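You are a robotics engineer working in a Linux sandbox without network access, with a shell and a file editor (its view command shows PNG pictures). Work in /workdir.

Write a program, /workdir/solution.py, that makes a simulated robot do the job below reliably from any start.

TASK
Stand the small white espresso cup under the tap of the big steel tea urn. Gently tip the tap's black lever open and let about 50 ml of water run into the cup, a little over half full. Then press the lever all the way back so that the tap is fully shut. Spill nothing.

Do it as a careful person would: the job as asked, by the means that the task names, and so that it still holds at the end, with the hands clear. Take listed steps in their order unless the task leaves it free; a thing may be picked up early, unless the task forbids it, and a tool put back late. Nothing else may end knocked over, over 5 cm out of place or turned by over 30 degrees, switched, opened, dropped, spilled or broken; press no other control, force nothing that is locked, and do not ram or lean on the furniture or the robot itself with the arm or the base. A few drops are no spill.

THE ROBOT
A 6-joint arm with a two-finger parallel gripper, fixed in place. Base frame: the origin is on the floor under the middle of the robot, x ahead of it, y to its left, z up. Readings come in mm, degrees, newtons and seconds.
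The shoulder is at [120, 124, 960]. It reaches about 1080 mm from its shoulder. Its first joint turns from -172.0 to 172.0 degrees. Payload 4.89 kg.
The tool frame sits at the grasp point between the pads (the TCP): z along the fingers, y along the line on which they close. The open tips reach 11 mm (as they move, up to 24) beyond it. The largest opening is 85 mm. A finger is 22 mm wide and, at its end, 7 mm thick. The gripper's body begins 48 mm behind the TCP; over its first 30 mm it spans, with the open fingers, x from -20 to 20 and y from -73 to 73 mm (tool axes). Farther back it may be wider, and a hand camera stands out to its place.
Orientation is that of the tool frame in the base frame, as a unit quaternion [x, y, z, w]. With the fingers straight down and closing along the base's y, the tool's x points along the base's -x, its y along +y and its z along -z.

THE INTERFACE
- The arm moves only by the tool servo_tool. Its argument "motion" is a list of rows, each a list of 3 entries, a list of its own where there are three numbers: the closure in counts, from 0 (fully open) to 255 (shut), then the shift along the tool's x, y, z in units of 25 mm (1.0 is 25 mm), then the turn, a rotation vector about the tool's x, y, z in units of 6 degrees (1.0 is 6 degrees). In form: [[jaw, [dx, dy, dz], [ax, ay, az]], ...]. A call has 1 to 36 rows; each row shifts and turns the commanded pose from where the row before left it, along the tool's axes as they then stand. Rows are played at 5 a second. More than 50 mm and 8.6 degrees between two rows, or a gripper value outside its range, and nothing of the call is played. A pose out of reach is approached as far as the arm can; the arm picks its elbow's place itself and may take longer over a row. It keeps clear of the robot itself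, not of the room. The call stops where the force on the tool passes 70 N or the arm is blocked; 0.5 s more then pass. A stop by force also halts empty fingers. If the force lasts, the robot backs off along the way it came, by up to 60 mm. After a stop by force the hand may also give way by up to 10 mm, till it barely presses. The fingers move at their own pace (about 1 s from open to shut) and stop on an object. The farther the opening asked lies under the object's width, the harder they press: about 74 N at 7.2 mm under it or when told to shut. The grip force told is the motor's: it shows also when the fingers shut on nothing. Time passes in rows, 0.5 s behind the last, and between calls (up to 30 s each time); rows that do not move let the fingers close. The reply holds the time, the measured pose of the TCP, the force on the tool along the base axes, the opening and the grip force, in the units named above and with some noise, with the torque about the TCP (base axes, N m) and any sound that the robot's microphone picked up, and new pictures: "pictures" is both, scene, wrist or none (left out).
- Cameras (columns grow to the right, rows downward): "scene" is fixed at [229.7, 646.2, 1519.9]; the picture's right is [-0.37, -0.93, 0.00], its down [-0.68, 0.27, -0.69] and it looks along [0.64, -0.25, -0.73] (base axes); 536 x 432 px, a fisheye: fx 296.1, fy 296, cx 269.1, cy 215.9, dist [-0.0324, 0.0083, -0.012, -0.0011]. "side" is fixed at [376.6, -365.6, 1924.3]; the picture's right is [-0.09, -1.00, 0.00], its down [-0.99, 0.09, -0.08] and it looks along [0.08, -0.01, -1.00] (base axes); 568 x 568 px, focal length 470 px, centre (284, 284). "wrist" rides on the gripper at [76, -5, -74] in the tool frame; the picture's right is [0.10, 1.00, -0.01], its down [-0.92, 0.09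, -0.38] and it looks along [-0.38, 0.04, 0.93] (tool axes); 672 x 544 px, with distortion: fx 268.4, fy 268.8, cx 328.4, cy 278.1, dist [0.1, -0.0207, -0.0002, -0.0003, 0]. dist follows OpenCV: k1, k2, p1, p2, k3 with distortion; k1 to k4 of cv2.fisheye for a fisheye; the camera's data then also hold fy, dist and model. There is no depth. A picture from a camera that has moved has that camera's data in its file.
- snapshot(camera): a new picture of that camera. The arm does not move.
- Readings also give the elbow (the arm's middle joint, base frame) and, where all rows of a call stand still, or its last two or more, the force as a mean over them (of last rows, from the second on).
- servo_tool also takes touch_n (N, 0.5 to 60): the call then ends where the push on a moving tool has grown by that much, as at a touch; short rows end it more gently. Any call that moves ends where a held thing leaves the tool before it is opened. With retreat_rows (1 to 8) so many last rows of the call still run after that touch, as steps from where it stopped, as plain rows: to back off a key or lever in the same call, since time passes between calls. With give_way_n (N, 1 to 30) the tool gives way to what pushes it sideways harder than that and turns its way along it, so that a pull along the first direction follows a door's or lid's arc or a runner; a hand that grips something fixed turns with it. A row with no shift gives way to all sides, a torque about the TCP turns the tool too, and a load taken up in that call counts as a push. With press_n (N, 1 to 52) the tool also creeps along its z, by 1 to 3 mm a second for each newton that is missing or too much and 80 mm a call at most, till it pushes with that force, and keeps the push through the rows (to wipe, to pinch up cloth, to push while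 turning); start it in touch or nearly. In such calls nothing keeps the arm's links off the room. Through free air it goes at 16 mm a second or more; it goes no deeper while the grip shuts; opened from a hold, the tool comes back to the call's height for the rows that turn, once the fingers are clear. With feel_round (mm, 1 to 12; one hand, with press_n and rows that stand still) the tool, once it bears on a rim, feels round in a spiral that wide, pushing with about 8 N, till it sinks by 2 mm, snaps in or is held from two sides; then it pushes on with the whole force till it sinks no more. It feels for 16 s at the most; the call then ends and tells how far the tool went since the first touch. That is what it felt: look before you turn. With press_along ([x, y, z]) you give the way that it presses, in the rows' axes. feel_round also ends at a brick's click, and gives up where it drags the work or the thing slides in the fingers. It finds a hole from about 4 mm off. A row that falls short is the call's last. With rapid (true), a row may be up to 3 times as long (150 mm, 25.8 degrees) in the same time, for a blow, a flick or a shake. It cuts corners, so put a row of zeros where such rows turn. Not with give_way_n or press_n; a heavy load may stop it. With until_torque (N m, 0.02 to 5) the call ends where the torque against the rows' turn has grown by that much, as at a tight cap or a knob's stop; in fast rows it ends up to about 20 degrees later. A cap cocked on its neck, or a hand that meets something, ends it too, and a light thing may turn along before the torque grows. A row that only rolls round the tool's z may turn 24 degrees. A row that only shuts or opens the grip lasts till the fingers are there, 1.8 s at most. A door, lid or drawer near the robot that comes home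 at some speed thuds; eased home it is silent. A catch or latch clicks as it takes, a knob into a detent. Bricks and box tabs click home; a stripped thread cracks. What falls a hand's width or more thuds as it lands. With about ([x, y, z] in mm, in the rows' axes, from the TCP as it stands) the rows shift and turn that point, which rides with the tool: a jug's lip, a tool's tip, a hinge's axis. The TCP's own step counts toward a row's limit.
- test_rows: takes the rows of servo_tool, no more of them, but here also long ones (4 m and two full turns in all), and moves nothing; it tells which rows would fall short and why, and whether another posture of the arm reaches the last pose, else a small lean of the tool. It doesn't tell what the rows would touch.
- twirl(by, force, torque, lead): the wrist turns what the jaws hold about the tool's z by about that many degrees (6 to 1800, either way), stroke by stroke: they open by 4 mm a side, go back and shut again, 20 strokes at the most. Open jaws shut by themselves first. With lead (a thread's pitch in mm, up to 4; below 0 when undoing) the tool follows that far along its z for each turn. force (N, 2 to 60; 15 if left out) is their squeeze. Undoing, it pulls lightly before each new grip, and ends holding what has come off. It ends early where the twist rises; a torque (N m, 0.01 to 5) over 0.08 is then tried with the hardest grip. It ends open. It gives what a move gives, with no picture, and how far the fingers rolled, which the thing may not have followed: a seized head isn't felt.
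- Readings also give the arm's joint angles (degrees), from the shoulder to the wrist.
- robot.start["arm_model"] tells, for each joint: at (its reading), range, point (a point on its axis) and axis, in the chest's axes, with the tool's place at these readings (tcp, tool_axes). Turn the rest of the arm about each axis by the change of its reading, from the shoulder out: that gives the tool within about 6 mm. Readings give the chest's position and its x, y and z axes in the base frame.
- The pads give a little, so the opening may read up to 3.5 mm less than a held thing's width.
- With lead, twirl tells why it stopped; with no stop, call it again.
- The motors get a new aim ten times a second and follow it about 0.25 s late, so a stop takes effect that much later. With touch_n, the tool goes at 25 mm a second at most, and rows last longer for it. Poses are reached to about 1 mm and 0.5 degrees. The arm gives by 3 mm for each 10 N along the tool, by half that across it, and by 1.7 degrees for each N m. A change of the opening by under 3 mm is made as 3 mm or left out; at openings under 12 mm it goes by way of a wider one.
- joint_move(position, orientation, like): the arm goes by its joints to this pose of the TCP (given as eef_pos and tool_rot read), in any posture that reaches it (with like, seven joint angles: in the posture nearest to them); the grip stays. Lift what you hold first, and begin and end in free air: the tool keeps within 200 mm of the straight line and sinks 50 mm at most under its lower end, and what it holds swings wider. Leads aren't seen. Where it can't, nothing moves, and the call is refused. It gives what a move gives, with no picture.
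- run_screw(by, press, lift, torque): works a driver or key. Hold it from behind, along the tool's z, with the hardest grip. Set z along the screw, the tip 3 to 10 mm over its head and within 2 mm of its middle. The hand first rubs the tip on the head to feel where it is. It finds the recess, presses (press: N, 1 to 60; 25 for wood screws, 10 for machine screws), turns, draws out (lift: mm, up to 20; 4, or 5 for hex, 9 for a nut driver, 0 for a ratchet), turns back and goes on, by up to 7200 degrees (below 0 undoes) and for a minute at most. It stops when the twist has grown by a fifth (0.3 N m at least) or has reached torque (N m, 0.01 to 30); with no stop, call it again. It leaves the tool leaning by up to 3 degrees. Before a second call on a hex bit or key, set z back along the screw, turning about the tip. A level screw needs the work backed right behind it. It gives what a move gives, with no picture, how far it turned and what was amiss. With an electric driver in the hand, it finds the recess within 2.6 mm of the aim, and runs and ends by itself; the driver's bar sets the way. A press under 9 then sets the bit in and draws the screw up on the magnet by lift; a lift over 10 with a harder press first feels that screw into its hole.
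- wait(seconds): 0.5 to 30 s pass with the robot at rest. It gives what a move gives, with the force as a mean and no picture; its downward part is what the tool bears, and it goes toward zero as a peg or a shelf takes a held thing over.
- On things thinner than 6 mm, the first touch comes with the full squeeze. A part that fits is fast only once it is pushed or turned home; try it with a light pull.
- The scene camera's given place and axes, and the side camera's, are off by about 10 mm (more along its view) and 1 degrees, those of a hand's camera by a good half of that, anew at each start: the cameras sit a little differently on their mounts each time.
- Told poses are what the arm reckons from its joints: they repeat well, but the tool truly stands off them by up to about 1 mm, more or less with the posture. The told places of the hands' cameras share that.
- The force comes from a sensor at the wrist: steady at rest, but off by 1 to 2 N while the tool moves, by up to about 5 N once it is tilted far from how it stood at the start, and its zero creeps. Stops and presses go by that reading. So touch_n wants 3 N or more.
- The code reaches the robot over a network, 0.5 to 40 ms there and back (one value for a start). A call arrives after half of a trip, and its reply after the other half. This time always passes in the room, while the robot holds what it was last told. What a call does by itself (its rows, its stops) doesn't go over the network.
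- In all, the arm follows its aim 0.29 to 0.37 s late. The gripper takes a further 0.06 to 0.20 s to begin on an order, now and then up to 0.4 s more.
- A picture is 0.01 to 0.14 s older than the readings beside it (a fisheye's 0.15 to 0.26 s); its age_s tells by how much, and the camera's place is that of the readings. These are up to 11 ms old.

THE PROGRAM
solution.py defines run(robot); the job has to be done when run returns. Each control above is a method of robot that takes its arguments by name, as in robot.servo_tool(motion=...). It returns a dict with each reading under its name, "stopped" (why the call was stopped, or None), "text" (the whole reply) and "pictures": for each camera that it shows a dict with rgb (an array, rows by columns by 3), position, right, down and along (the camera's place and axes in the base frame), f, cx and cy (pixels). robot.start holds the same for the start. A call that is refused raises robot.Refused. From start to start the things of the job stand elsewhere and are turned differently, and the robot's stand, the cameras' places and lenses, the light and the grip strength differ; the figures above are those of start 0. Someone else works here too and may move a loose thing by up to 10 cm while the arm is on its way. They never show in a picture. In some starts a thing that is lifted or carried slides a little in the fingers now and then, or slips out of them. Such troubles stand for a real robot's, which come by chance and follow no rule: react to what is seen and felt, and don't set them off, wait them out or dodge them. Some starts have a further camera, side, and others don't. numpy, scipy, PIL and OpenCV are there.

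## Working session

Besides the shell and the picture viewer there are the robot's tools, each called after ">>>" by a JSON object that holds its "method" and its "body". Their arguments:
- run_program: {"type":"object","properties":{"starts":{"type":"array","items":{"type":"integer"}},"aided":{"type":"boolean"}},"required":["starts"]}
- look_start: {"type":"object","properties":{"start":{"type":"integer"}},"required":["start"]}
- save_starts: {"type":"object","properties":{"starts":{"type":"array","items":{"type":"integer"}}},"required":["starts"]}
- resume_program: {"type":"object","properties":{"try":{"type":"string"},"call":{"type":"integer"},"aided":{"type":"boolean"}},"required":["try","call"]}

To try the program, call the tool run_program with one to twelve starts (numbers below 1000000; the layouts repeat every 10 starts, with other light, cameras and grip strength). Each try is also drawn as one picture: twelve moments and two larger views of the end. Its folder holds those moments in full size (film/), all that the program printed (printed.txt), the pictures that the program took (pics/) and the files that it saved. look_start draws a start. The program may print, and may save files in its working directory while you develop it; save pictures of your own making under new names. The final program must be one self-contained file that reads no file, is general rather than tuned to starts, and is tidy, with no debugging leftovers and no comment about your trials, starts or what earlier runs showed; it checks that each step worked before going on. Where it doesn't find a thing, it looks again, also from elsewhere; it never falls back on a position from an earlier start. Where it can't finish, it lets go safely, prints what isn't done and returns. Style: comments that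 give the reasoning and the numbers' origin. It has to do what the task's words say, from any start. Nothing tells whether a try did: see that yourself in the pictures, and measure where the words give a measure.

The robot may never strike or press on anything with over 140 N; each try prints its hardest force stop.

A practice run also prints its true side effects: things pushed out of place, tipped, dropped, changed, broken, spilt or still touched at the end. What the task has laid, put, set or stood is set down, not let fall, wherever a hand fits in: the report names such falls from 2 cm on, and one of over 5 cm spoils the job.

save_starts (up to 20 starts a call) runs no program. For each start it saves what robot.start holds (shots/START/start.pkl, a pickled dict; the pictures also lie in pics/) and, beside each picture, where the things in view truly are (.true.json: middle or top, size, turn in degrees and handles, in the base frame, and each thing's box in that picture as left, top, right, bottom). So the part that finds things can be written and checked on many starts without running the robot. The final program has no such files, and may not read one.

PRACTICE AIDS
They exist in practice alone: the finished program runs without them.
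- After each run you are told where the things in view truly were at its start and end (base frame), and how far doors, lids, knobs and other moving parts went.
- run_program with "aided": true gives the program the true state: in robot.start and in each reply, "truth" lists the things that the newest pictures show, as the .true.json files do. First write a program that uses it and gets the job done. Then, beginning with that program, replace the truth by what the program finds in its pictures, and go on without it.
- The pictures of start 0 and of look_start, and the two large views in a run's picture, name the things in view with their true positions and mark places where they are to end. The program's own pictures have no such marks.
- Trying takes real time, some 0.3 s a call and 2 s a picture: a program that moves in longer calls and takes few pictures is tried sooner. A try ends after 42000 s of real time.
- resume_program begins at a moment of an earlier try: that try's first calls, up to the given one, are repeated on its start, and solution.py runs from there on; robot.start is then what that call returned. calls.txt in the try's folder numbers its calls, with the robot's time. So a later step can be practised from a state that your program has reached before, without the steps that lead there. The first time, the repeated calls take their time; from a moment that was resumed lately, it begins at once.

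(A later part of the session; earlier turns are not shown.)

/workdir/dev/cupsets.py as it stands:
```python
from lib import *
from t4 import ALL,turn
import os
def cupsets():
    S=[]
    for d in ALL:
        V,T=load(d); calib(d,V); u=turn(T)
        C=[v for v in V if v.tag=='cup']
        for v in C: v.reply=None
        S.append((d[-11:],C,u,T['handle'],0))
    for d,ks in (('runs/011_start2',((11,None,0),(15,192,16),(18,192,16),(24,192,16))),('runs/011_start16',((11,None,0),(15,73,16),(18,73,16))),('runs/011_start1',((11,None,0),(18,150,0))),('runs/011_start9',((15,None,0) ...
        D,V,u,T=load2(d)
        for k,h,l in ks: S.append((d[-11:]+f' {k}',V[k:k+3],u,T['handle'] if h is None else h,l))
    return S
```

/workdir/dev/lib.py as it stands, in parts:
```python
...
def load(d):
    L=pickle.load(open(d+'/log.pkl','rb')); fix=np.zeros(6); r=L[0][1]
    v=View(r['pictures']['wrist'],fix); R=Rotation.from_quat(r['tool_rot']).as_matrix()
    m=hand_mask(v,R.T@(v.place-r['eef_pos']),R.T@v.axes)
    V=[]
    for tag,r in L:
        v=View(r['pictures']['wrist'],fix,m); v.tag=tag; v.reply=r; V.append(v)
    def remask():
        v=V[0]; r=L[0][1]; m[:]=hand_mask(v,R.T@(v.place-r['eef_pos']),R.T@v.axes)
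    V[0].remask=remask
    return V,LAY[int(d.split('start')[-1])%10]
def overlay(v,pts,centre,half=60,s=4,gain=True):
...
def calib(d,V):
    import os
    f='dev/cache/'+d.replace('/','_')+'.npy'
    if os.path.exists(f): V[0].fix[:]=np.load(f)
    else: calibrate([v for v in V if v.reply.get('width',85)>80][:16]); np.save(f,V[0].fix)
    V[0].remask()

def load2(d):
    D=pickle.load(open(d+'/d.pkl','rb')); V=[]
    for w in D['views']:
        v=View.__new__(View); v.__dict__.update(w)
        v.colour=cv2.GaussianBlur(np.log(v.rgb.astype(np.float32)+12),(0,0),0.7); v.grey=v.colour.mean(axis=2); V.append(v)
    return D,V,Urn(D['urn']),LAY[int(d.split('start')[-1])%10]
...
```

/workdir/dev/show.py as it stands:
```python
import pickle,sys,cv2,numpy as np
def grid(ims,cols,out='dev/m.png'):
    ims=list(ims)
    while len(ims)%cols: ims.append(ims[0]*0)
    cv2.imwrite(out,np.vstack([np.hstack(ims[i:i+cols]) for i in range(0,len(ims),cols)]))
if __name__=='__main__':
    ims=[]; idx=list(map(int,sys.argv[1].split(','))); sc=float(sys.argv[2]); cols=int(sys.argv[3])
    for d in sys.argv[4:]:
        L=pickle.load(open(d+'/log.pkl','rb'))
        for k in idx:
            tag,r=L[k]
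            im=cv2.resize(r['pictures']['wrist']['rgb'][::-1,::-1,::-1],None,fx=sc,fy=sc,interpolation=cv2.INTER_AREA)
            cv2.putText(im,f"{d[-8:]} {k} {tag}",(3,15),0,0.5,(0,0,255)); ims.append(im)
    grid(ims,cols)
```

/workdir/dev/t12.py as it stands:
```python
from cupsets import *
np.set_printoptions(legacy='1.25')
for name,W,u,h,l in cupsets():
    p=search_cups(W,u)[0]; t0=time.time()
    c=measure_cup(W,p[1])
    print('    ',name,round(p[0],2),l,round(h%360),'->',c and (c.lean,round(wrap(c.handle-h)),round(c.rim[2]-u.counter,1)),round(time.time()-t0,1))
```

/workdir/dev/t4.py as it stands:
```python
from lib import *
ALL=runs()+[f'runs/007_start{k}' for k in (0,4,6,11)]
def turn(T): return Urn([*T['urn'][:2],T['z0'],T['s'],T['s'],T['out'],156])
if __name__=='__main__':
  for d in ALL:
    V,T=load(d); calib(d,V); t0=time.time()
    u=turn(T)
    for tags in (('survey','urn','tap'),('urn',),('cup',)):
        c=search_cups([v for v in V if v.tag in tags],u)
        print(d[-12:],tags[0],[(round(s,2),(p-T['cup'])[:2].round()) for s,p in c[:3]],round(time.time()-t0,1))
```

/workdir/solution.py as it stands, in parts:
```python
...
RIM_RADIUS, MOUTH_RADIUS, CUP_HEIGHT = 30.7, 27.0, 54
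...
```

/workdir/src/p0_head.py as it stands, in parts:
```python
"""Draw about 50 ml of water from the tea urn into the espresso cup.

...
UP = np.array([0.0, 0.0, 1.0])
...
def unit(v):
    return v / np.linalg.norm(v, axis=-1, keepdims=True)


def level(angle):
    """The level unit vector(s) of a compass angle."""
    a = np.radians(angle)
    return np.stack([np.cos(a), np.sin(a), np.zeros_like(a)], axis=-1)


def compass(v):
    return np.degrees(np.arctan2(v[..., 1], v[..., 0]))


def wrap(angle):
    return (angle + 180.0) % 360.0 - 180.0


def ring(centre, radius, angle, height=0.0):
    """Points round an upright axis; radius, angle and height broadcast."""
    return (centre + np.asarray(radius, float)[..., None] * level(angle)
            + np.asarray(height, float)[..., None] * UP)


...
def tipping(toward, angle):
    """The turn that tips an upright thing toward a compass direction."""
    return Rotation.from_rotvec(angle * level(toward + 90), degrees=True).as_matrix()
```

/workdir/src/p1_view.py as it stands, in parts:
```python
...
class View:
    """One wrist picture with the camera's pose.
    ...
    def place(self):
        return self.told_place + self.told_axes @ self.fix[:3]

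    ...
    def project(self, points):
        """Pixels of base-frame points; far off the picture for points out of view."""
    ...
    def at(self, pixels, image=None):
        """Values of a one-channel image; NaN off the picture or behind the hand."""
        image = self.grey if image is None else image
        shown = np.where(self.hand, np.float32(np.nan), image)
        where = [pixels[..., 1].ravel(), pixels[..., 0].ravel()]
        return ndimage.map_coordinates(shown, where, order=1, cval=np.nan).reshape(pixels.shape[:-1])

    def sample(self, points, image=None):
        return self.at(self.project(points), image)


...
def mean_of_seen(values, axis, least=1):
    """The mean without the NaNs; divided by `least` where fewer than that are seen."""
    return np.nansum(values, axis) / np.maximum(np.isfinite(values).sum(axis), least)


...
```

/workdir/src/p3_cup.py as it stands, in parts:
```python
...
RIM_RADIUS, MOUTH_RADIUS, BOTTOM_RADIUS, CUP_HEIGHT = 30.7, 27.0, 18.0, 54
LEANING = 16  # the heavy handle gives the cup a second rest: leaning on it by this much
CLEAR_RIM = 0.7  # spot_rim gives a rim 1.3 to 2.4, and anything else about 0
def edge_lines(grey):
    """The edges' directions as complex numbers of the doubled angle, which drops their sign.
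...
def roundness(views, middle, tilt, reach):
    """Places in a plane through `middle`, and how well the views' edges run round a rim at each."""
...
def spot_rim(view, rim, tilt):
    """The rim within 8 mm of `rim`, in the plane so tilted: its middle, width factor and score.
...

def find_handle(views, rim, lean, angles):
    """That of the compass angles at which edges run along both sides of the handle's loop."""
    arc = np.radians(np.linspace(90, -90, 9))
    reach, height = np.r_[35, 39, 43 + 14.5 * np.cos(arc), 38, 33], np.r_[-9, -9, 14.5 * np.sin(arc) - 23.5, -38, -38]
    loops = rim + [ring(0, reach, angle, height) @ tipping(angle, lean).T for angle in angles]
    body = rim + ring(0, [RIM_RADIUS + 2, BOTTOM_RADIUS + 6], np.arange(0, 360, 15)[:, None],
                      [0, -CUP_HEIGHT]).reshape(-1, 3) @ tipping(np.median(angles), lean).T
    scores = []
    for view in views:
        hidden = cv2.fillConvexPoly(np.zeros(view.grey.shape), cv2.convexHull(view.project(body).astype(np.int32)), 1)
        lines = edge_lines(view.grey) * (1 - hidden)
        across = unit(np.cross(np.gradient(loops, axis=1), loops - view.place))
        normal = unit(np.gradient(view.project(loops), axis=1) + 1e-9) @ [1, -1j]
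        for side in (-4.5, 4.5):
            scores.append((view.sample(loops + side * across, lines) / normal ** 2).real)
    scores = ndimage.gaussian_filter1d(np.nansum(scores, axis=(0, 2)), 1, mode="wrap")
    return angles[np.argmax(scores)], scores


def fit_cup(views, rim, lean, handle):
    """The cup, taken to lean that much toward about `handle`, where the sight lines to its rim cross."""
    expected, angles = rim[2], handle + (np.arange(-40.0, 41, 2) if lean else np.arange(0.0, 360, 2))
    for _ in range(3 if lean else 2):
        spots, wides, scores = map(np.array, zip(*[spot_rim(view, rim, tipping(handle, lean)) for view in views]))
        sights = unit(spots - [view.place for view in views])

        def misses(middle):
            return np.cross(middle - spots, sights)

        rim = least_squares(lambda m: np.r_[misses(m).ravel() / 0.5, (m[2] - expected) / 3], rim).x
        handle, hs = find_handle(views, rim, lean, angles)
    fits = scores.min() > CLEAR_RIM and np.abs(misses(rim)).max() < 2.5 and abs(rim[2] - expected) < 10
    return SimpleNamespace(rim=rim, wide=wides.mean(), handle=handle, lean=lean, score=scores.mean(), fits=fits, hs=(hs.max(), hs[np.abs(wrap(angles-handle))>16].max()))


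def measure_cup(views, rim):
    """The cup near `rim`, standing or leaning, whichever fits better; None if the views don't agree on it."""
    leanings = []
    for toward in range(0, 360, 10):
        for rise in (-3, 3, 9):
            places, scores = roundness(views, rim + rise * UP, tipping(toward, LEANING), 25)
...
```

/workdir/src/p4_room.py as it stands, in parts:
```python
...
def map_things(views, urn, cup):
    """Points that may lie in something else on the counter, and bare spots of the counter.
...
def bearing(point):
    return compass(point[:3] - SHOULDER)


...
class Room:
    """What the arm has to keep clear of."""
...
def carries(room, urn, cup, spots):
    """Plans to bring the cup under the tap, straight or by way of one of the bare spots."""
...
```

```bash
cd /workdir && python - <<'E'
s=open('src/p3_cup.py').read()
s=s[:s.index('def find_handle')]+'''def find_handle(views, rim, lean, angles):
    """That of the compass angles at which edges run along both sides of the handle's loop, and its score."""
    arc = np.radians(np.linspace(90, -90, 9))  # a 9 mm tube: two bars, joined by a half circle
    reach, height = np.r_[35, 39, 43 + 14.5 * np.cos(arc), 38, 33], np.r_[-9, -9, 14.5 * np.sin(arc) - 23.5, -38, -38]
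    loops = rim + [ring(0, reach, angle, height) @ tipping(angle, lean).T for angle in angles]
    body = rim + ring(0, [RIM_RADIUS + 2, BOTTOM_RADIUS + 6], np.arange(0, 360, 15)[:, None],
                      [0, -CUP_HEIGHT]).reshape(-1, 3) @ tipping(np.median(angles), lean).T
    scores = []
    for view in views:
        hidden = cv2.fillConvexPoly(np.zeros(view.grey.shape), cv2.convexHull(view.project(body).astype(np.int32)), 1)
        lines = edge_lines(view.grey) * (1 - hidden)
        across = unit(np.cross(np.gradient(loops, axis=1), loops - view.place))
        normal = unit(np.gradient(view.project(loops), axis=1) + 1e-9) @ [1, -1j]
        scores += [(view.sample(loops + side * across, lines) / normal ** 2).real for side in (-4.5, 4.5)]
    scores = ndimage.gaussian_filter1d(np.nan_to_num(scores).mean(axis=(0, 2)), 1, mode="wrap")
    return angles[np.argmax(scores)], scores.max()


def fit_cup(views, rim, lean, handle):
    """The cup, taken to lean that much toward about `handle`, where the sight lines to its rim cross."""
    expected, angles = rim[2], handle + (np.arange(-40.0, 41, 2) if lean else np.arange(0.0, 360, 2))
    for _ in range(3):
        spots, wides, scores = map(np.array, zip(*[spot_rim(view, rim, tipping(handle, lean)) for view in views]))
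        sights = unit(spots - [view.place for view in views])

        def misses(middle):
            return np.cross(middle - spots, sights)

        rim = least_squares(lambda m: np.r_[misses(m).ravel() / 0.5, (m[2] - expected) / 3], rim).x
        handle, handle_score = find_handle(views, rim, lean, angles)
    fits = scores.min() > CLEAR_RIM and np.abs(misses(rim)).max() < 2.5 and abs(rim[2] - expected) < 10
    return SimpleNamespace(rim=rim, wide=wides.mean(), handle=handle, lean=lean,
                           score=scores.mean() + handle_score, fits=fits)


def measure_cup(views, rim):
    """The cup near `rim`, standing or leaning, whichever fits better; None if the views don't agree on it."""
    leanings = []
    for toward, rise in itertools.product(range(0, 360, 10), (-3, 3, 9)):
        places, scores = roundness(views, rim + rise * UP, tipping(toward, LEANING), 25)
        leanings.append((scores.max(), places[np.argmax(scores)], LEANING, toward))
    cup = max(fit_cup(views, rim, 0, 0), fit_cup(views, *max(leanings, key=first_of)[1:]), key=lambda cup: cup.score)
    return cup if cup.fits else None
'''
open('src/p3_cup.py','w').write(s)
E
timeout 560 python dev/t12.py
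cat > dev/t7.py <<'E'
from lib import *
from t4 import ALL,turn
ims=[];ms=[]
JET=cv2.applyColorMap(np.arange(256,dtype=np.uint8)[None],cv2.COLORMAP_JET)[0].tolist()
def plot(P,T,u,size=400,sc=0.4):
    c=(T['cup']+u.under_tap)/2
    im=np.full((size,size,3),255,np.uint8); px=lambda p:(int(size/2-(p[1]-c[1])*sc),int(size/2-(p[0]-c[0])*sc))
    for p in P[np.argsort(P[:,2])]:
        h=(p[2]-T['z0'])/170; q=px(p); cv2.rectangle(im,(q[0]-2,q[1]-2),(q[0]+2,q[1]+2),JET[int(min(255,h*255))],-1)
    for (n,_),t in T['all'].items():
        if n in('teapot','saucer','espresso cup'):
            B=[np.array(t['centre'])+a*t['size'][0]/2*level(t['yaw'])+b*t['size'][1]/2*level(t['yaw']+90) for a,b in((1,1),(1,-1),(-1,-1),(-1,1))]
            cv2.polylines(im,[np.array([px(b) for b in B])],True,(0,0,0))
    cv2.circle(im,px(u.foot),int(113*sc),(0,0,0)); cv2.circle(im,px(u.under_tap),int(30*sc),(255,0,255))
    return im
def cam(V):
    r=V[0].reply; R=Rotation.from_quat(r['tool_rot']).as_matrix(); return R.T@(V[0].place-r['eef_pos'])
def drawplan(im,T,u,pl,size=400,sc=0.4):
    c=(T['cup']+u.under_tap)/2; px=lambda p:(int(size/2-(p[1]-c[1])*sc),int(size/2-(p[0]-c[0])*sc))
    cv2.polylines(im,[np.array([px(p) for p in pl.way])],False,(0,160,0),2)
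    for p in pl.way: cv2.line(im,px(p),px(p[:3]-180*level(p[3])),(200,0,200))
def desc(pl,u): return f"m {pl.margin:.1f} c {pl.cost:.1f} handle {pl.handle} twist {pl.way[0][3]-bearing(pl.way[0]):.0f} askew {wrap(pl.way[-1][3]-u.facing-180):.0f} pitch {pl.way[0][4]:.0f} steep {pl.approach[0][4]:.0f} n {len(pl.way)}"
if __name__=='__main__':
  for d in ALL:
    V,T=load(d); calib(d,V); u=turn(T); t0=time.time()
    W=[v for v in V if v.tag!='near']; cup=SimpleNamespace(rim=T['cup']-1.5*UP,handle=T['handle'],lean=0)
    P,spots=map_things(W,u,cup); room=Room(u,cam(V),P); pl=carries(room,u,cup,spots)[0]
    print(d,len(P),len(spots),round(time.time()-t0,1),desc(pl,u))
    im=plot(P,T,u); drawplan(im,T,u,pl); cv2.putText(im,d[-8:],(3,15),0,.5,(0,0,0)); ims.append(im)
  grid(ims,4)
E
timeout 560 python dev/t7.py
```

```text
     /008_start1 0.88 0 222 -> (0, 2, 55.9) 2.1
     /008_start2 0.74 0 309 -> (0, -1, 52.3) 2.3
     /008_start3 0.86 0 39 -> (0, -1, 53.8) 2.3
     /008_start5 0.89 0 317 -> (0, -1, 54.5) 2.5
     /008_start7 0.85 0 69 -> (0, -1, 52.6) 2.8
     /008_start8 0.78 0 137 -> (0, 1, 53.5) 2.4
     /008_start9 0.87 0 28 -> (0, 0, 56.8) 2.7
     008_start13 0.87 0 39 -> (0, 1, 54.3) 2.7
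     008_start14 0.85 0 58 -> (0, 0, 56.6) 2.5
     008_start15 0.88 0 317 -> (0, -1, 54.6) 2.5
     008_start16 0.8 0 73 -> (0, 1, 55.1) 2.5
     008_start20 0.84 0 75 -> (0, -1, 54.4) 2.5
     /007_start0 0.8 0 75 -> (0, -1, 53.1) 2.5
     /007_start4 0.82 0 58 -> (0, 0, 53.5) 3.1
     /007_start6 0.78 0 73 -> (0, 1, 53.7) 2.5
     007_start11 0.86 0 222 -> (0, 2, 53.7) 2.3
     /011_start2 11 0.77 0 309 -> (0, -1, 52.0) 2.8
     /011_start2 15 0.62 16 192 -> (16, -4, 55.8) 2.9
     /011_start2 18 0.57 16 192 -> (16, -4, 55.5) 2.6
     /011_start2 24 0.55 16 192 -> (16, -4, 57.8) 2.5
     011_start16 11 0.81 0 73 -> (0, 1, 56.1) 2.4
     011_start16 15 0.57 16 73 -> (16, 1, 58.0) 2.5
     011_start16 18 0.64 16 73 -> (16, 1, 59.0) 2.6
     /011_start1 11 0.9 0 222 -> (0, -4, 55.2) 2.5
     /011_start1 18 0.77 0 150 -> (0, 0, 56.5) 2.3
     /011_start9 15 0.87 0 28 -> (0, 0, 55.3) 2.4
     /011_start9 19 0.77 0 122 -> (0, 2, 55.1) 2.4
runs/008_start1 46370 104 0.8 m 3.4 c 5.1 handle -145 twist 55 askew -50 pitch 52 steep 80 n 3
runs/008_start2 53893 115 0.8 m 4.5 c 6.9 handle -40 twist 32 askew -10 pitch 52 steep 80 n 3
runs/008_start3 41796 112 1.5 m 7.5 c 4.2 handle 145 twist -65 askew -20 pitch 46 steep 80 n 3
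runs/008_start5 51765 123 0.9 m 7.5 c 7.5 handle 40 twist -32 askew 30 pitch 46 steep 80 n 3
runs/008_start7 49118 112 1.4 m 5.6 c 1.3 handle 180 twist -49 askew 0 pitch 46 steep 80 n 3
runs/008_start8 57117 114 0.7 m 4.6 c 2.1 handle 180 twist -11 askew -40 pitch 52 steep 80 n 3
runs/008_start9 46882 108 3.9 m 5.4 c 5.7 handle 145 twist -55 askew 40 pitch 52 steep 80 n 4
runs/008_start13 39799 110 1.5 m 7.5 c 4.2 handle 145 twist -65 askew -20 pitch 46 steep 80 n 3
runs/008_start14 64715 122 1.5 m 6.8 c 4.0 handle 145 twist -61 askew -20 pitch 46 steep 80 n 3
runs/008_start15 52039 109 1.0 m 7.5 c 7.5 handle 40 twist -32 askew 30 pitch 46 steep 80 n 3
runs/008_start16 43163 98 1.6 m 5.6 c 3.9 handle 145 twist -74 askew 0 pitch 46 steep 80 n 3
runs/008_start20 45145 106 0.8 m 4.7 c 2.8 handle 168 twist -44 askew -30 pitch 46 steep 80 n 3
runs/007_start0 43547 118 0.8 m 4.7 c 2.8 handle 168 twist -44 askew -30 pitch 46 steep 80 n 3
runs/007_start4 65814 128 1.7 m 6.7 c 3.6 handle 145 twist -61 askew -10 pitch 46 steep 80 n 3
runs/007_start6 51892 100 2.0 m 5.7 c 3.9 handle 145 twist -74 askew 0 pitch 46 steep 80 n 3
runs/007_start11 46925 103 0.9 m -0.1 c 5.5 handle -145 twist 55 askew -50 pitch 57 steep 80 n 3
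```

View /workdir/dev/m.png

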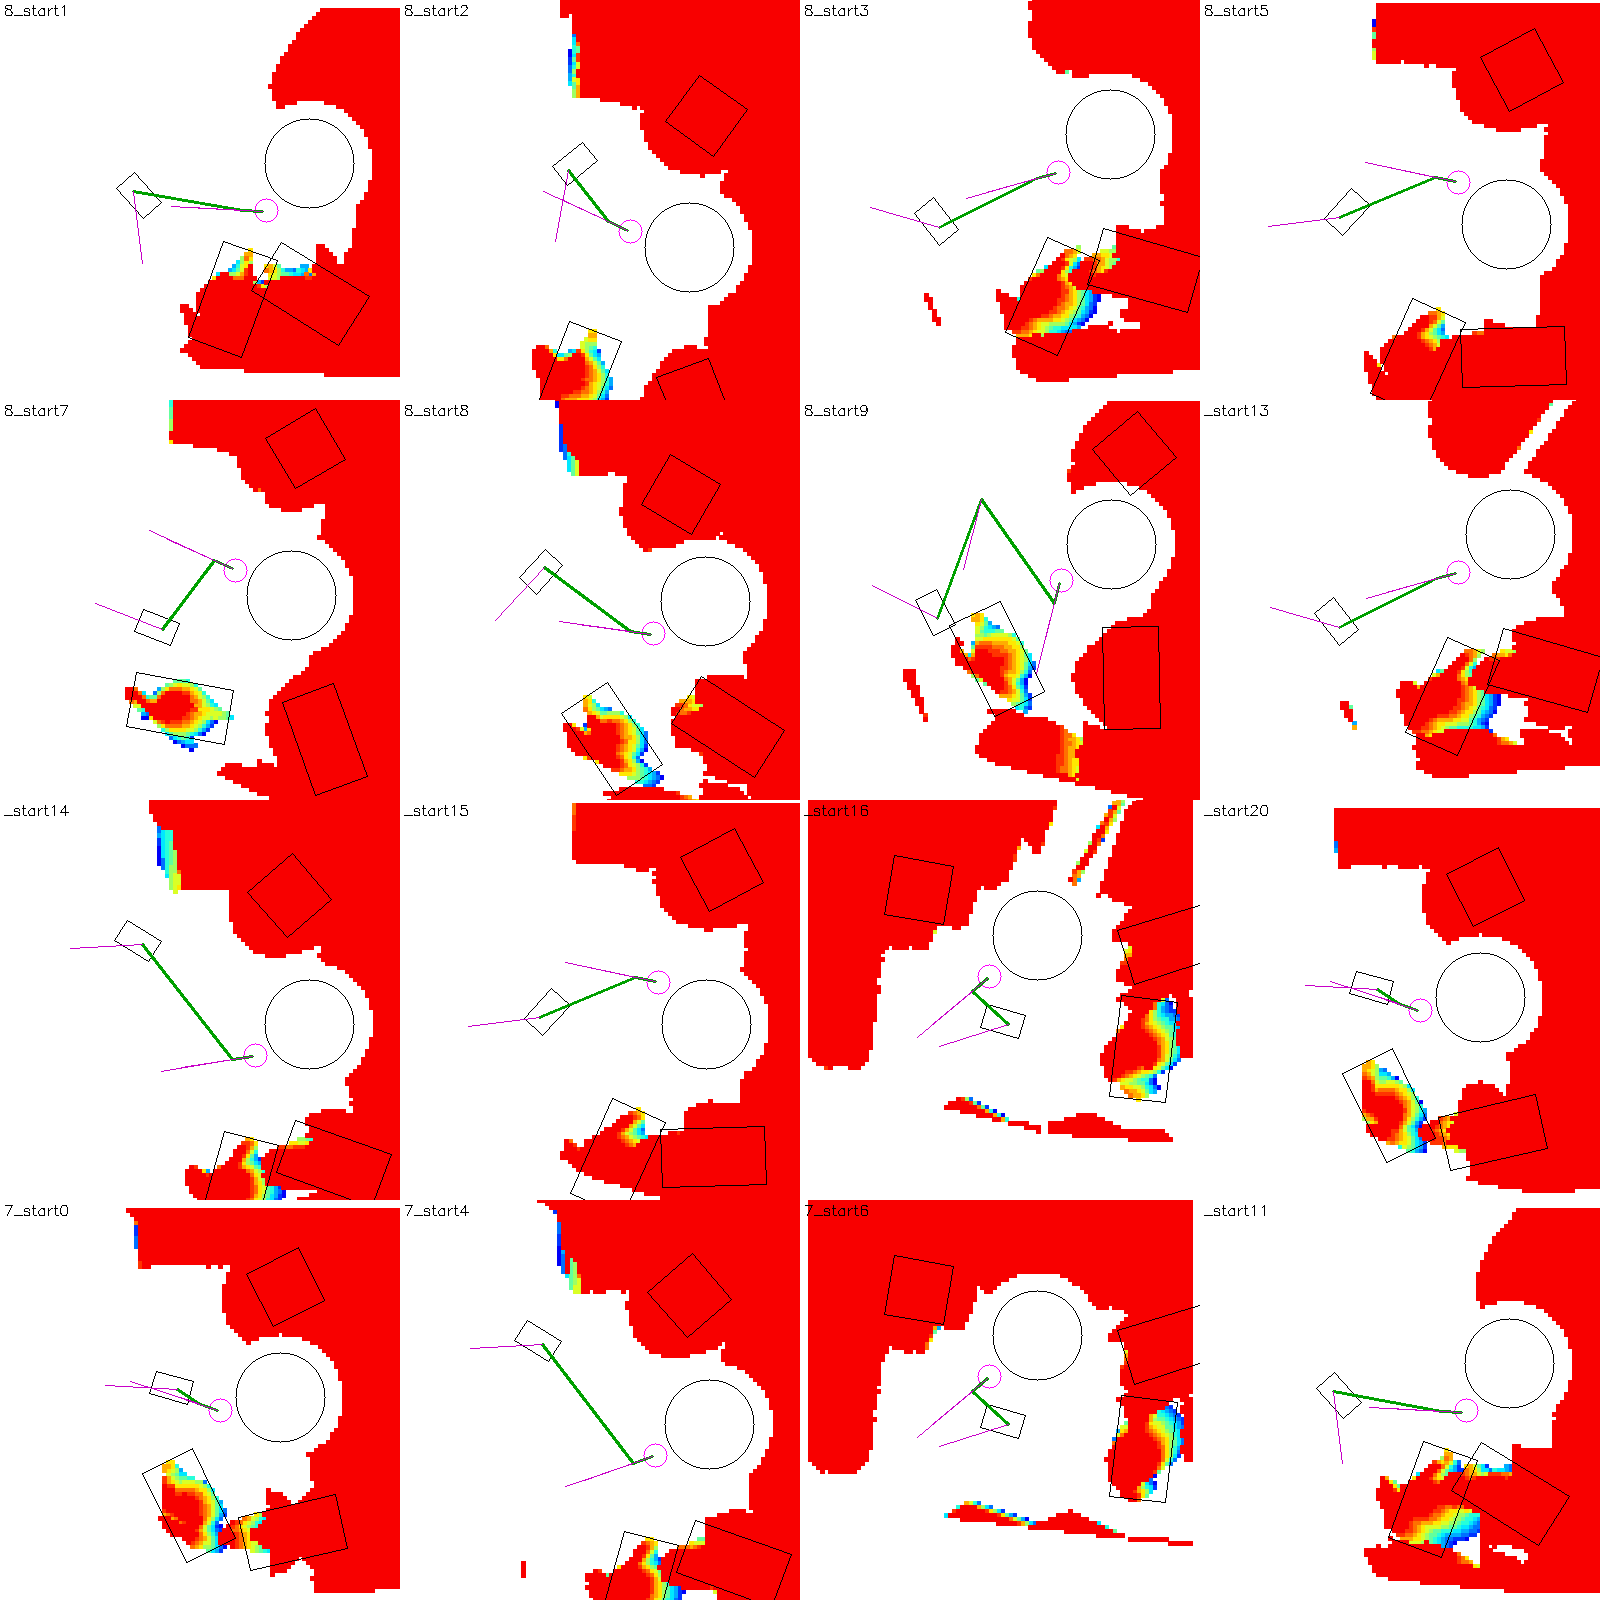

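```bash
cd /workdir
cat > dev/t13.py <<'E'
from lib import *
ims=[]
for d in ('runs/011_start1','runs/011_start9'):
    D,V,u,T=load2(d); cup=SimpleNamespace(**D['cup']); print(D['t'],len(D['pour']),cup)
    P=[View(r['pictures']['wrist'],D['fix']) for _,r in D['pour']]
    print([round(r['t']-D['t'][0],1) for _,r in D['pour']],[r['pictures']['wrist'].get('age_s') for _,r in D['pour']][:4])
    A=np.arange(0,360,20.)
    for k in np.linspace(0,len(P)-1,8).round().astype(int):
        im=overlay(P[k],ring(cup.rim,MOUTH_RADIUS*cup.wide,A),cup.rim,75,3); cv2.putText(im,str(k),(3,15),0,.5,(0,0,255)); ims.append(im)
grid(ims,4)
E
timeout 200 python dev/t13.py
```

```text
(127.4, 140.7) 14 namespace(rim=array([ 362.24, -722.58,  961.77]), wide=np.float64(1.0333333333333334), handle=np.float64(342.0))
[0.0, 3.6, 4.4, 5.3, 6.2, 7.1, 8.0, 8.9, 9.8, 10.7, 11.5, 12.4, 13.3, 17.0] [0.044, 0.042, 0.024, 0.038]
(142.6, 155.6) 15 namespace(rim=array([ 369.43, -710.63,  952.18]), wide=np.float64(1.01), handle=np.float64(332.0))
[0.0, 3.3, 4.2, 5.0, 5.8, 6.6, 7.4, 8.2, 9.0, 9.7, 10.6, 11.3, 12.2, 13.0, 16.5] [0.015, 0.04, 0.02, 0.023]
```

View /workdir/dev/m.png

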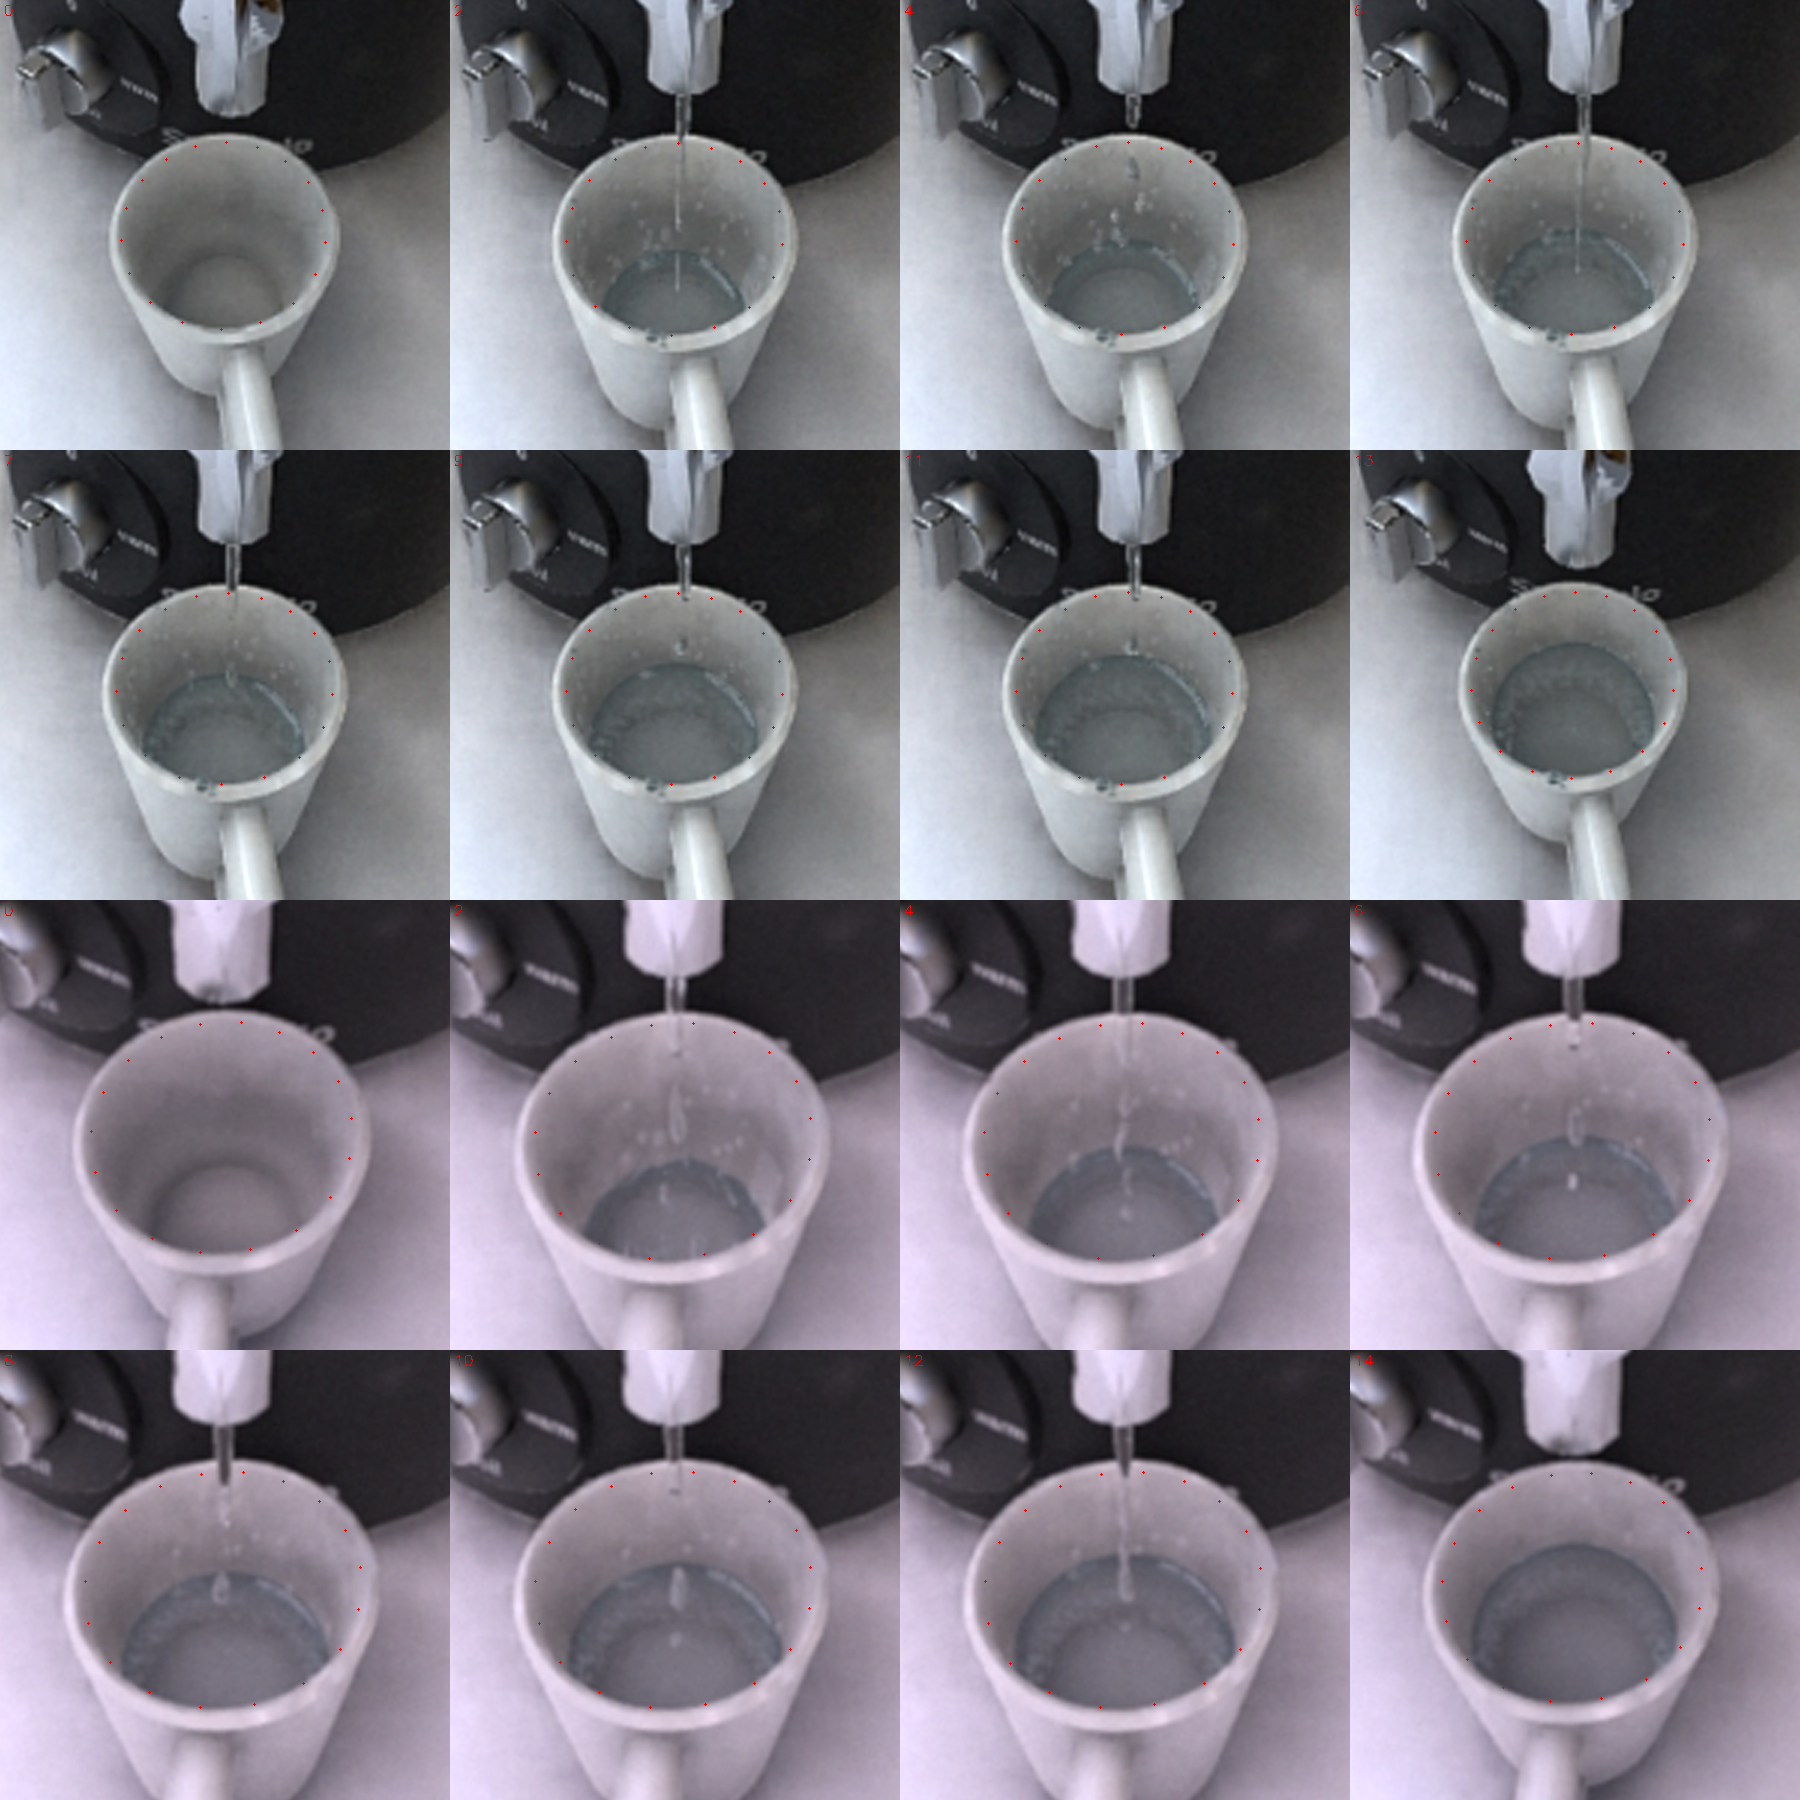

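```bash
cd /workdir && ls runs/006_start10 && cat runs/006_start10/printed.txt | head -60; cat > dev/t14.py <<'E'
from lib import *
def fit(v,cup):
    rim,_,_=spot_rim(v,cup.rim,np.eye(3)); 
    far=compass(rim-v.place); A=far+np.r_[-100:-12:4,12:101:4]
    z,r=np.mgrid[-55:-2:0.25,14:29:0.1]
    P=ring(rim,r[...,None],A,z[...,None])
    # visible through the mouth
    k=(rim[2]-P[...,2])/(v.place[2]-P[...,2]); Q=P+k[...,None]*(v.place-P); vis=np.linalg.norm((Q-rim)[...,:2],axis=-1)<MOUTH_RADIUS*cup.wide-2
    img=v.colour[...,0]*2-v.colour[...,2]
    px=v.project(P); n=unit(np.gradient(px,axis=2))[...,::-1]*[1,-1]; n*=np.sign(((v.project(P+0.1*level(A))-px)*n).sum(-1))[...,None]
    s=np.where(vis,np.clip(v.at(px+1.2*n,img)-v.at(px-1.2*n,img),-.3,.3),np.nan)
    S=mean_of_seen(s,2,30); i=np.unravel_index(np.argmax(S),S.shape)
    return z[i],r[i],S[i],rim-cup.rim
for d in ('runs/011_start1','runs/011_start9'):
    D,V,u,T=load2(d); cup=SimpleNamespace(**D['cup'])
    for tag,r in D['pour']:
        z,rr,s,dd=fit(View(r['pictures']['wrist'],D['fix']),cup)
        print(tag,round(r['t']-D['t'][0],1),z,round(rr,1),round(rr/cup.wide,1),round(s,2),dd)
    for v in V[-3:]: print(fit(v,cup))
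E
timeout 400 python dev/t14.py
```

```text
calls.txt
film
film.png
log.pkl
pics
printed.txt
solution.py
turn 2 35.8 [488.6, -657.3, 1078.6] [-4.5, -0.8, 0.1] [0.07, -0.14, -0.1] [{'name': 'espresso cup', 'centre': [491.0, -643.0, 910.0], 'yaw': 87.0, 'tilt': 0}, {'name': 'tea urn tap lever', 'centre': [491.0, -665.0, 1053.0], 'pivot': [491.0, -666.0, 1028.0], 'now': 2.1}] ['chest axes: [[1.0, 0.0, 0.0001], [0.0, 1.0, 0.0], [-0.0001, 0.0, 1.0]]']
turn 2 36.6 [488.2, -655.5, 1078.2] [-4.1, -1.7, 0.3] [0.08, 0.22, -0.25] [{'name': 'espresso cup', 'centre': [491.0, -643.0, 910.0], 'yaw': 87.0, 'tilt': 0}, {'name': 'tea urn tap lever', 'centre': [491.0, -664.0, 1053.0], 'pivot': [491.0, -666.0, 1028.0], 'now': 4.1}] ['chest axes: [[1.0, 0.0, 0.0001], [0.0, 1.0, 0.0], [-0.0001, 0.0, 1.0]]']
turn 2 37.4 [488.0, -653.7, 1078.0] [-4.6, -1.3, 0.5] [0.35, 0.09, -0.05] [{'name': 'espresso cup', 'centre': [491.0, -643.0, 910.0], 'yaw': 87.0, 'tilt': 0}, {'name': 'tea urn tap lever', 'centre': [490.0, -663.0, 1053.0], 'pivot': [491.0, -666.0, 1028.0], 'now': 6.1}] ['chest axes: [[1.0, 0.0, 0.0001], [0.0, 1.0, 0.0], [-0.0001, 0.0, 1.0]]']
turn 2 38.2 [487.6, -652.4, 1077.7] [-4.6, -1.4, 0.0] [0.16, -0.21, 0.13] [{'name': 'espresso cup', 'centre': [491.0, -643.0, 910.0], 'yaw': 87.0, 'tilt': 0}, {'name': 'tea urn tap lever', 'centre': [490.0, -663.0, 1052.0], 'pivot': [491.0, -666.0, 1028.0], 'now': 7.7}] ['chest axes: [[1.0, 0.0, 0.0001], [0.0, 1.0, 0.0], [-0.0001, 0.0, 1.0]]']
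turn 2 39.0 [487.0, -650.6, 1077.1] [-4.0, -2.6, 0.3] [-0.04, 0.04, 0.22] [{'name': 'espresso cup', 'centre': [491.0, -643.0, 910.0], 'yaw': 87.0, 'tilt': 0}, {'name': 'tea urn tap lever', 'centre': [490.0, -662.0, 1052.0], 'pivot': [491.0, -666.0, 1028.0], 'now': 9.8}] ['chest axes: [[1.0, 0.0, 0.0001], [0.0, 1.0, 0.0], [-0.0001, 0.0, 1.0]]']
turn 2 39.8 [486.9, -648.7, 1076.4] [-4.2, -1.2, 2.0] [0.13, 0.2, -0.38] [{'name': 'espresso cup', 'centre': [491.0, -643.0, 910.0], 'yaw': 87.0, 'tilt': 0}, {'name': 'tea urn tap lever', 'centre': [490.0, -661.0, 1052.0], 'pivot': [491.0, -666.0, 1028.0], 'now': 12.0}] ['chest axes: [[1.0, 0.0, 0.0001], [0.0, 1.0, 0.0], [-0.0001, 0.0, 1.0]]']
turn 2 40.7 [486.4, -647.1, 1075.9] [-3.3, -2.3, 1.9] [0.11, 0.42, -0.21] [{'name': 'espresso cup', 'centre': [491.0, -643.0, 910.0], 'yaw': 87.0, 'tilt': 0}, {'name': 'tea urn tap lever', 'centre': [490.0, -660.0, 1052.0], 'pivot': [491.0, -666.0, 1028.0], 'now': 13.9}] ['chest axes: [[1.0, 0.0, 0.0001], [0.0, 1.0, 0.0], [-0.0001, 0.0, 1.0]]']
turn 2 41.5 [486.3, -645.4, 1075.0] [-5.1, -1.4, 0.4] [0.1, -0.01, 0.05] [{'name': 'espresso cup', 'centre': [491.0, -643.0, 910.0], 'yaw': 87.0, 'tilt': 0}, {'name': 'tea urn tap lever', 'centre': [490.0, -659.0, 1052.0], 'pivot': [491.0, -666.0, 1028.0], 'now': 15.8}] ['chest axes: [[1.0, 0.0, 0.0001], [0.0, 1.0, 0.0], [-0.0001, 0.0, 1.0]]']
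turn 2 42.3 [485.9, -643.7, 1074.3] [-5.3, -3.4, 1.1] [0.17, 0.07, 0.04] [{'name': 'espresso cup', 'centre': [491.0, -643.0, 910.0], 'yaw': 87.0, 'tilt': 0}, {'name': 'tea urn tap lever', 'centre': [490.0, -658.0, 1051.0], 'pivot': [491.0, -666.0, 1028.0], 'now': 18.1}] ['chest axes: [[1.0, 0.0, 0.0002], [0.0, 1.0, 0.0], [-0.0002, 0.0, 1.0]]']
43.5 ['chest axes: [[1.0, 0.0, 0.0002], [0.0, 1.0, 0.0], [-0.0002, 0.0, 1.0]]']
[{'name': 'espresso cup', 'centre': [491.0, -643.0, 910.0], 'yaw': 87.0, 'tilt': 0}, {'name': 'tea urn tap lever', 'centre': [490.0, -658.0, 1051.0], 'pivot': [491.0, -666.0, 1028.0], 'now': 18.2}]
44.7 ['chest axes: [[1.0, 0.0, 0.0001], [0.0, 1.0, 0.0], [-0.0001, 0.0, 1.0]]']
[{'name': 'espresso cup', 'centre': [491.0, -643.0, 910.0], 'yaw': 87.0, 'tilt': 0}, {'name': 'tea urn tap lever', 'centre': [490.0, -658.0, 1051.0], 'pivot': [491.0, -666.0, 1028.0], 'now': 18.2}]
45.9 ['chest axes: [[1.0, 0.0, 0.0001], [0.0, 1.0, 0.0], [-0.0001, 0.0, 1.0]]']
[{'name': 'espresso cup', 'centre': [491.0, -643.0, 910.0], 'yaw': 87.0, 'tilt': 0}, {'name': 'tea urn tap lever', 'centre': [490.0, -658.0, 1051.0], 'pivot': [492.0, -666.0, 1028.0], 'now': 18.2}]
47.1 ['chest axes: [[1.0, 0.0, 0.0001], [0.0, 1.0, 0.0], [-0.0001, 0.0, 1.0]]']
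[{'name': 'espresso cup', 'centre': [491.0, -643.0, 910.0], 'yaw': 87.0, 'tilt': 0}, {'name': 'tea urn tap lever', 'centre': [490.0, -658.0, 1051.0], 'pivot': [492.0, -666.0, 1028.0], 'now': 18.2}]
48.4 ['chest axes: [[1.0, 0.0, 0.0001], [0.0, 1.0, 0.0], [-0.0001, 0.0, 1.0]]']
[{'name': 'espresso cup', 'centre': [491.0, -643.0, 910.0], 'yaw': 87.0, 'tilt': 0}, {'name': 'tea urn tap lever', 'centre': [490.0, -658.0, 1051.0], 'pivot': [492.0, -666.0, 1028.0], 'now': 18.2}]
49.6 ['chest axes: [[1.0, 0.0, 0.0001], [0.0, 1.0, 0.0], [-0.0001, 0.0, 1.0]]']
[{'name': 'espresso cup', 'centre': [491.0, -643.0, 910.0], 'yaw': 87.0, 'tilt': 0}, {'name': 'tea urn tap lever', 'centre': [490.0, -658.0, 1051.0], 'pivot': [492.0, -666.0, 1028.0], 'now': 18.3}]
turn -16 50.8 [489.4, -656.9, 1078.8] [-2.4, -1.1, 1.5] [0.0, -0.03, -0.14] [{'name': 'espresso cup', 'centre': [491.0, -643.0, 910.0], 'yaw': 87.0, 'tilt': 0}, {'name': 'tea urn tap lever', 'centre': [492.0, -665.0, 1053.0], 'pivot': [492.0, -666.0, 1028.0], 'now': 2.3}] ['chest axes: [[1.0, 0.0, 0.0001], [0.0, 1.0, 0.0], [-0.0001, 0.0, 1.0]]']
turn -2 51.6 [489.7, -658.4, 1079.0] [-2.1, -0.1, 0.7] [0.13, -0.11, -0.05] [{'name': 'espresso cup', 'centre': [491.0, -643.0, 910.0], 'yaw': 87.0, 'tilt': 0}, {'name': 'tea urn tap lever', 'centre': [492.0, -665.0, 1053.0], 'pivot': [492.0, -666.0, 1028.0], 'now': 0.6}] ['chest axes: [[1.0, 0.0, 0.0], [0.0, 1.0, 0.0], [0.0, 0.0, 1.0]]']
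turn -1 52.4 [489.7, -659.0, 1079.1] [-1.5, 2.0, -0.3] [-0.35, 0.02, -0.03] [{'name': 'espresso cup', 'centre': [491.0, -643.0, 910.0], 'yaw': 87.0, 'tilt': 0}, {'name': 'tea urn tap lever', 'centre': [492.0, -666.0, 1053.0], 'pivot': [492.0, -666.0, 1028.0], 'now': -0.0}] ['chest axes: [[1.0, 0.0, 0.0], [0.0, 1.0, -0.0001], [0.0, 0.0001, 1.0]]']
turn -1 53.2 [489.8, -659.4, 1079.2] [-2.6, 3.8, 1.0] [0.24, 0.18, -0.04] [{'name': 'espresso cup', 'centre': [491.0, -643.0, 910.0], 'yaw': 87.0, 'tilt': 0}, {'name': 'tea urn tap lever', 'centre': [492.0, -666.0, 1053.0], 'pivot': [492.0, -666.0, 1028.0], 'now': 0.0}] ['chest axes: [[1.0, 0.0, 0.0001], [0.0, 1.0, -0.0001], [-0.0001, 0.0001, 1.0]]']
ref 0.0 -39.75 18.7 18.1 0.08 [0. 0. 0.]
pour 3.6 -40.0 20.4 19.7 0.19 [0. 0. 0.]
pour 4.4 -37.25 20.5 19.8 0.2 [0. 0. 0.]
pour 5.3 -34.25 20.5 19.8 0.15 [0. 0. 0.]
pour 6.2 -33.25 21.3 20.6 0.14 [0. 0. 0.]
pour 7.1 -31.75 22.2 21.5 0.11 [0. 0. 0.]
pour 8.0 -30.5 22.8 22.1 0.14 [0. 0. 0.]
pour 8.9 -27.5 22.6 21.9 0.15 [0. 0. 0.]
pour 9.8 -26.0 23.4 22.6 0.15 [0. 0. 0.]
pour 10.7 -23.25 23.2 22.5 0.15 [0. 0. 0.]
pour 11.5 -21.75 23.7 22.9 0.18 [0. 0. 0.]
pour 12.4 -21.75 24.8 24.0 0.2 [0. 0. 0.]
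pour 13.3 -19.25 24.5 23.7 0.22 [0. 0. 0.]
end 17.0 -21.5 24.3 23.5 0.26 [0.5 0.  0. ]
(np.float64(-20.0), np.float64(24.4), np.float64(0.2642735889979771), array([0., 0., 0.]))
(np.float64(-20.0), np.float64(23.8), np.float64(0.29509963989257815), array([0.5, 0. , 0. ]))
(np.float64(-20.25), np.float64(24.200000000000003), np.float64(0.2781191144670759), array([-0.5,  0. ,  0. ]))
ref 0.0 -42.5 19.0 18.8 0.08 [0. 0. 0.]
pour 3.3 -39.5 19.8 19.6 0.2 [0.  0.5 0. ]
pour 4.2 -40.0 20.8 20.6 0.25 [0.  0.5 0. ]
pour 5.0 -35.75 20.6 20.4 0.19 [0.  0.5 0. ]
pour 5.8 -34.5 21.0 20.8 0.21 [0.  0.5 0. ]
pour 6.6 -34.0 21.8 21.6 0.21 [0.  0.5 0. ]
pour 7.4 -30.75 21.5 21.3 0.2 [0.  0.5 0. ]
pour 8.2 -29.75 22.0 21.8 0.16 [0.5 0.5 0. ]
pour 9.0 -27.5 21.9 21.7 0.16 [0.5 0.5 0. ]
pour 9.7 -26.25 22.5 22.3 0.15 [0.5 0.5 0. ]
pour 10.6 -25.25 22.8 22.6 0.16 [0.5 0.5 0. ]
pour 11.3 -22.75 22.7 22.5 0.16 [0.5 0.5 0. ]
pour 12.2 -21.75 23.0 22.8 0.19 [0.5 0.5 0. ]
pour 13.0 -20.75 23.4 23.2 0.19 [0.5 0.5 0. ]
end 16.5 -22.25 23.3 23.1 0.25 [0.  0.5 0. ]
(np.float64(-22.0), np.float64(23.4), np.float64(0.2207532651496656), array([ 0. , -0.5,  0. ]))
(np.float64(-22.75), np.float64(23.6), np.float64(0.23857694683652936), array([ 0. , -0.5,  0. ]))
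(np.float64(-23.5), np.float64(24.200000000000003), np.float64(0.21566375609367125), array([0., 0., 0.]))
```

```bash
cd /workdir && tail -45 runs/011_start1/calls.txt | cut -c1-150; tail -42 runs/011_start9/calls.txt | cut -c1-120 | head -16; python - <<'E'
import pickle
for d in ('runs/011_start1','runs/011_start9'):
    D=pickle.load(open(d+'/d.pkl','rb')); print(list(D['urn'].round(3)),D['pour'][0][1]['t'])
E
```

```text
77 106.8 s snapshot
78 106.8 s test_rows
79 108.7 s servo_tool
80 108.7 s snapshot
81 109.8 s test_rows
82 111.5 s servo_tool
83 111.5 s snapshot
84 114.3 s servo_tool
85 117.3 s servo_tool
86 118.9 s wait
87 120.9 s servo_tool
88 122.4 s wait
89 123.5 s servo_tool
90 125.0 s wait
91 126.5 s wait
92 127.4 s servo_tool
93 129.1 s servo_tool
94 130.1 s wait
95 131.0 s servo_tool
96 131.8 s servo_tool
97 132.7 s servo_tool
98 133.6 s servo_tool
99 134.5 s servo_tool
100 135.4 s servo_tool
101 136.3 s servo_tool
102 137.2 s servo_tool
103 138.1 s servo_tool
104 138.9 s servo_tool
105 139.8 s servo_tool
106 140.7 s servo_tool
107 142.0 s servo_tool
108 143.5 s wait
109 144.4 s servo_tool
110 146.3 s servo_tool
111 147.7 s servo_tool
112 150.2 s servo_tool
113 150.3 s test_rows
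114 152.9 s servo_tool
115 152.9 s snapshot
116 153.0 s test_rows
117 154.9 s servo_tool
118 154.9 s snapshot
119 154.9 s test_rows
120 156.8 s servo_tool
121 156.8 s snapshot
80 124.6 s test_rows
81 126.2 s servo_tool
82 126.2 s snapshot
83 128.8 s servo_tool
84 131.8 s servo_tool
85 133.3 s wait
86 135.4 s servo_tool
87 137.0 s wait
88 137.9 s servo_tool
89 139.4 s wait
90 140.9 s wait
91 142.6 s servo_tool
92 144.2 s servo_tool
93 145.2 s wait
94 145.9 s servo_tool
95 146.8 s servo_tool
[np.float64(482.916), np.float64(-836.622), np.float64(905.038), np.float64(1.016), np.float64(1.018), np.float64(136.763), np.float64(156.169)] 127.4
[np.float64(461.668), np.float64(-838.946), np.float64(897.153), np.float64(0.994), np.float64(0.997), np.float64(126.002), np.float64(156.339)] 142.6
```

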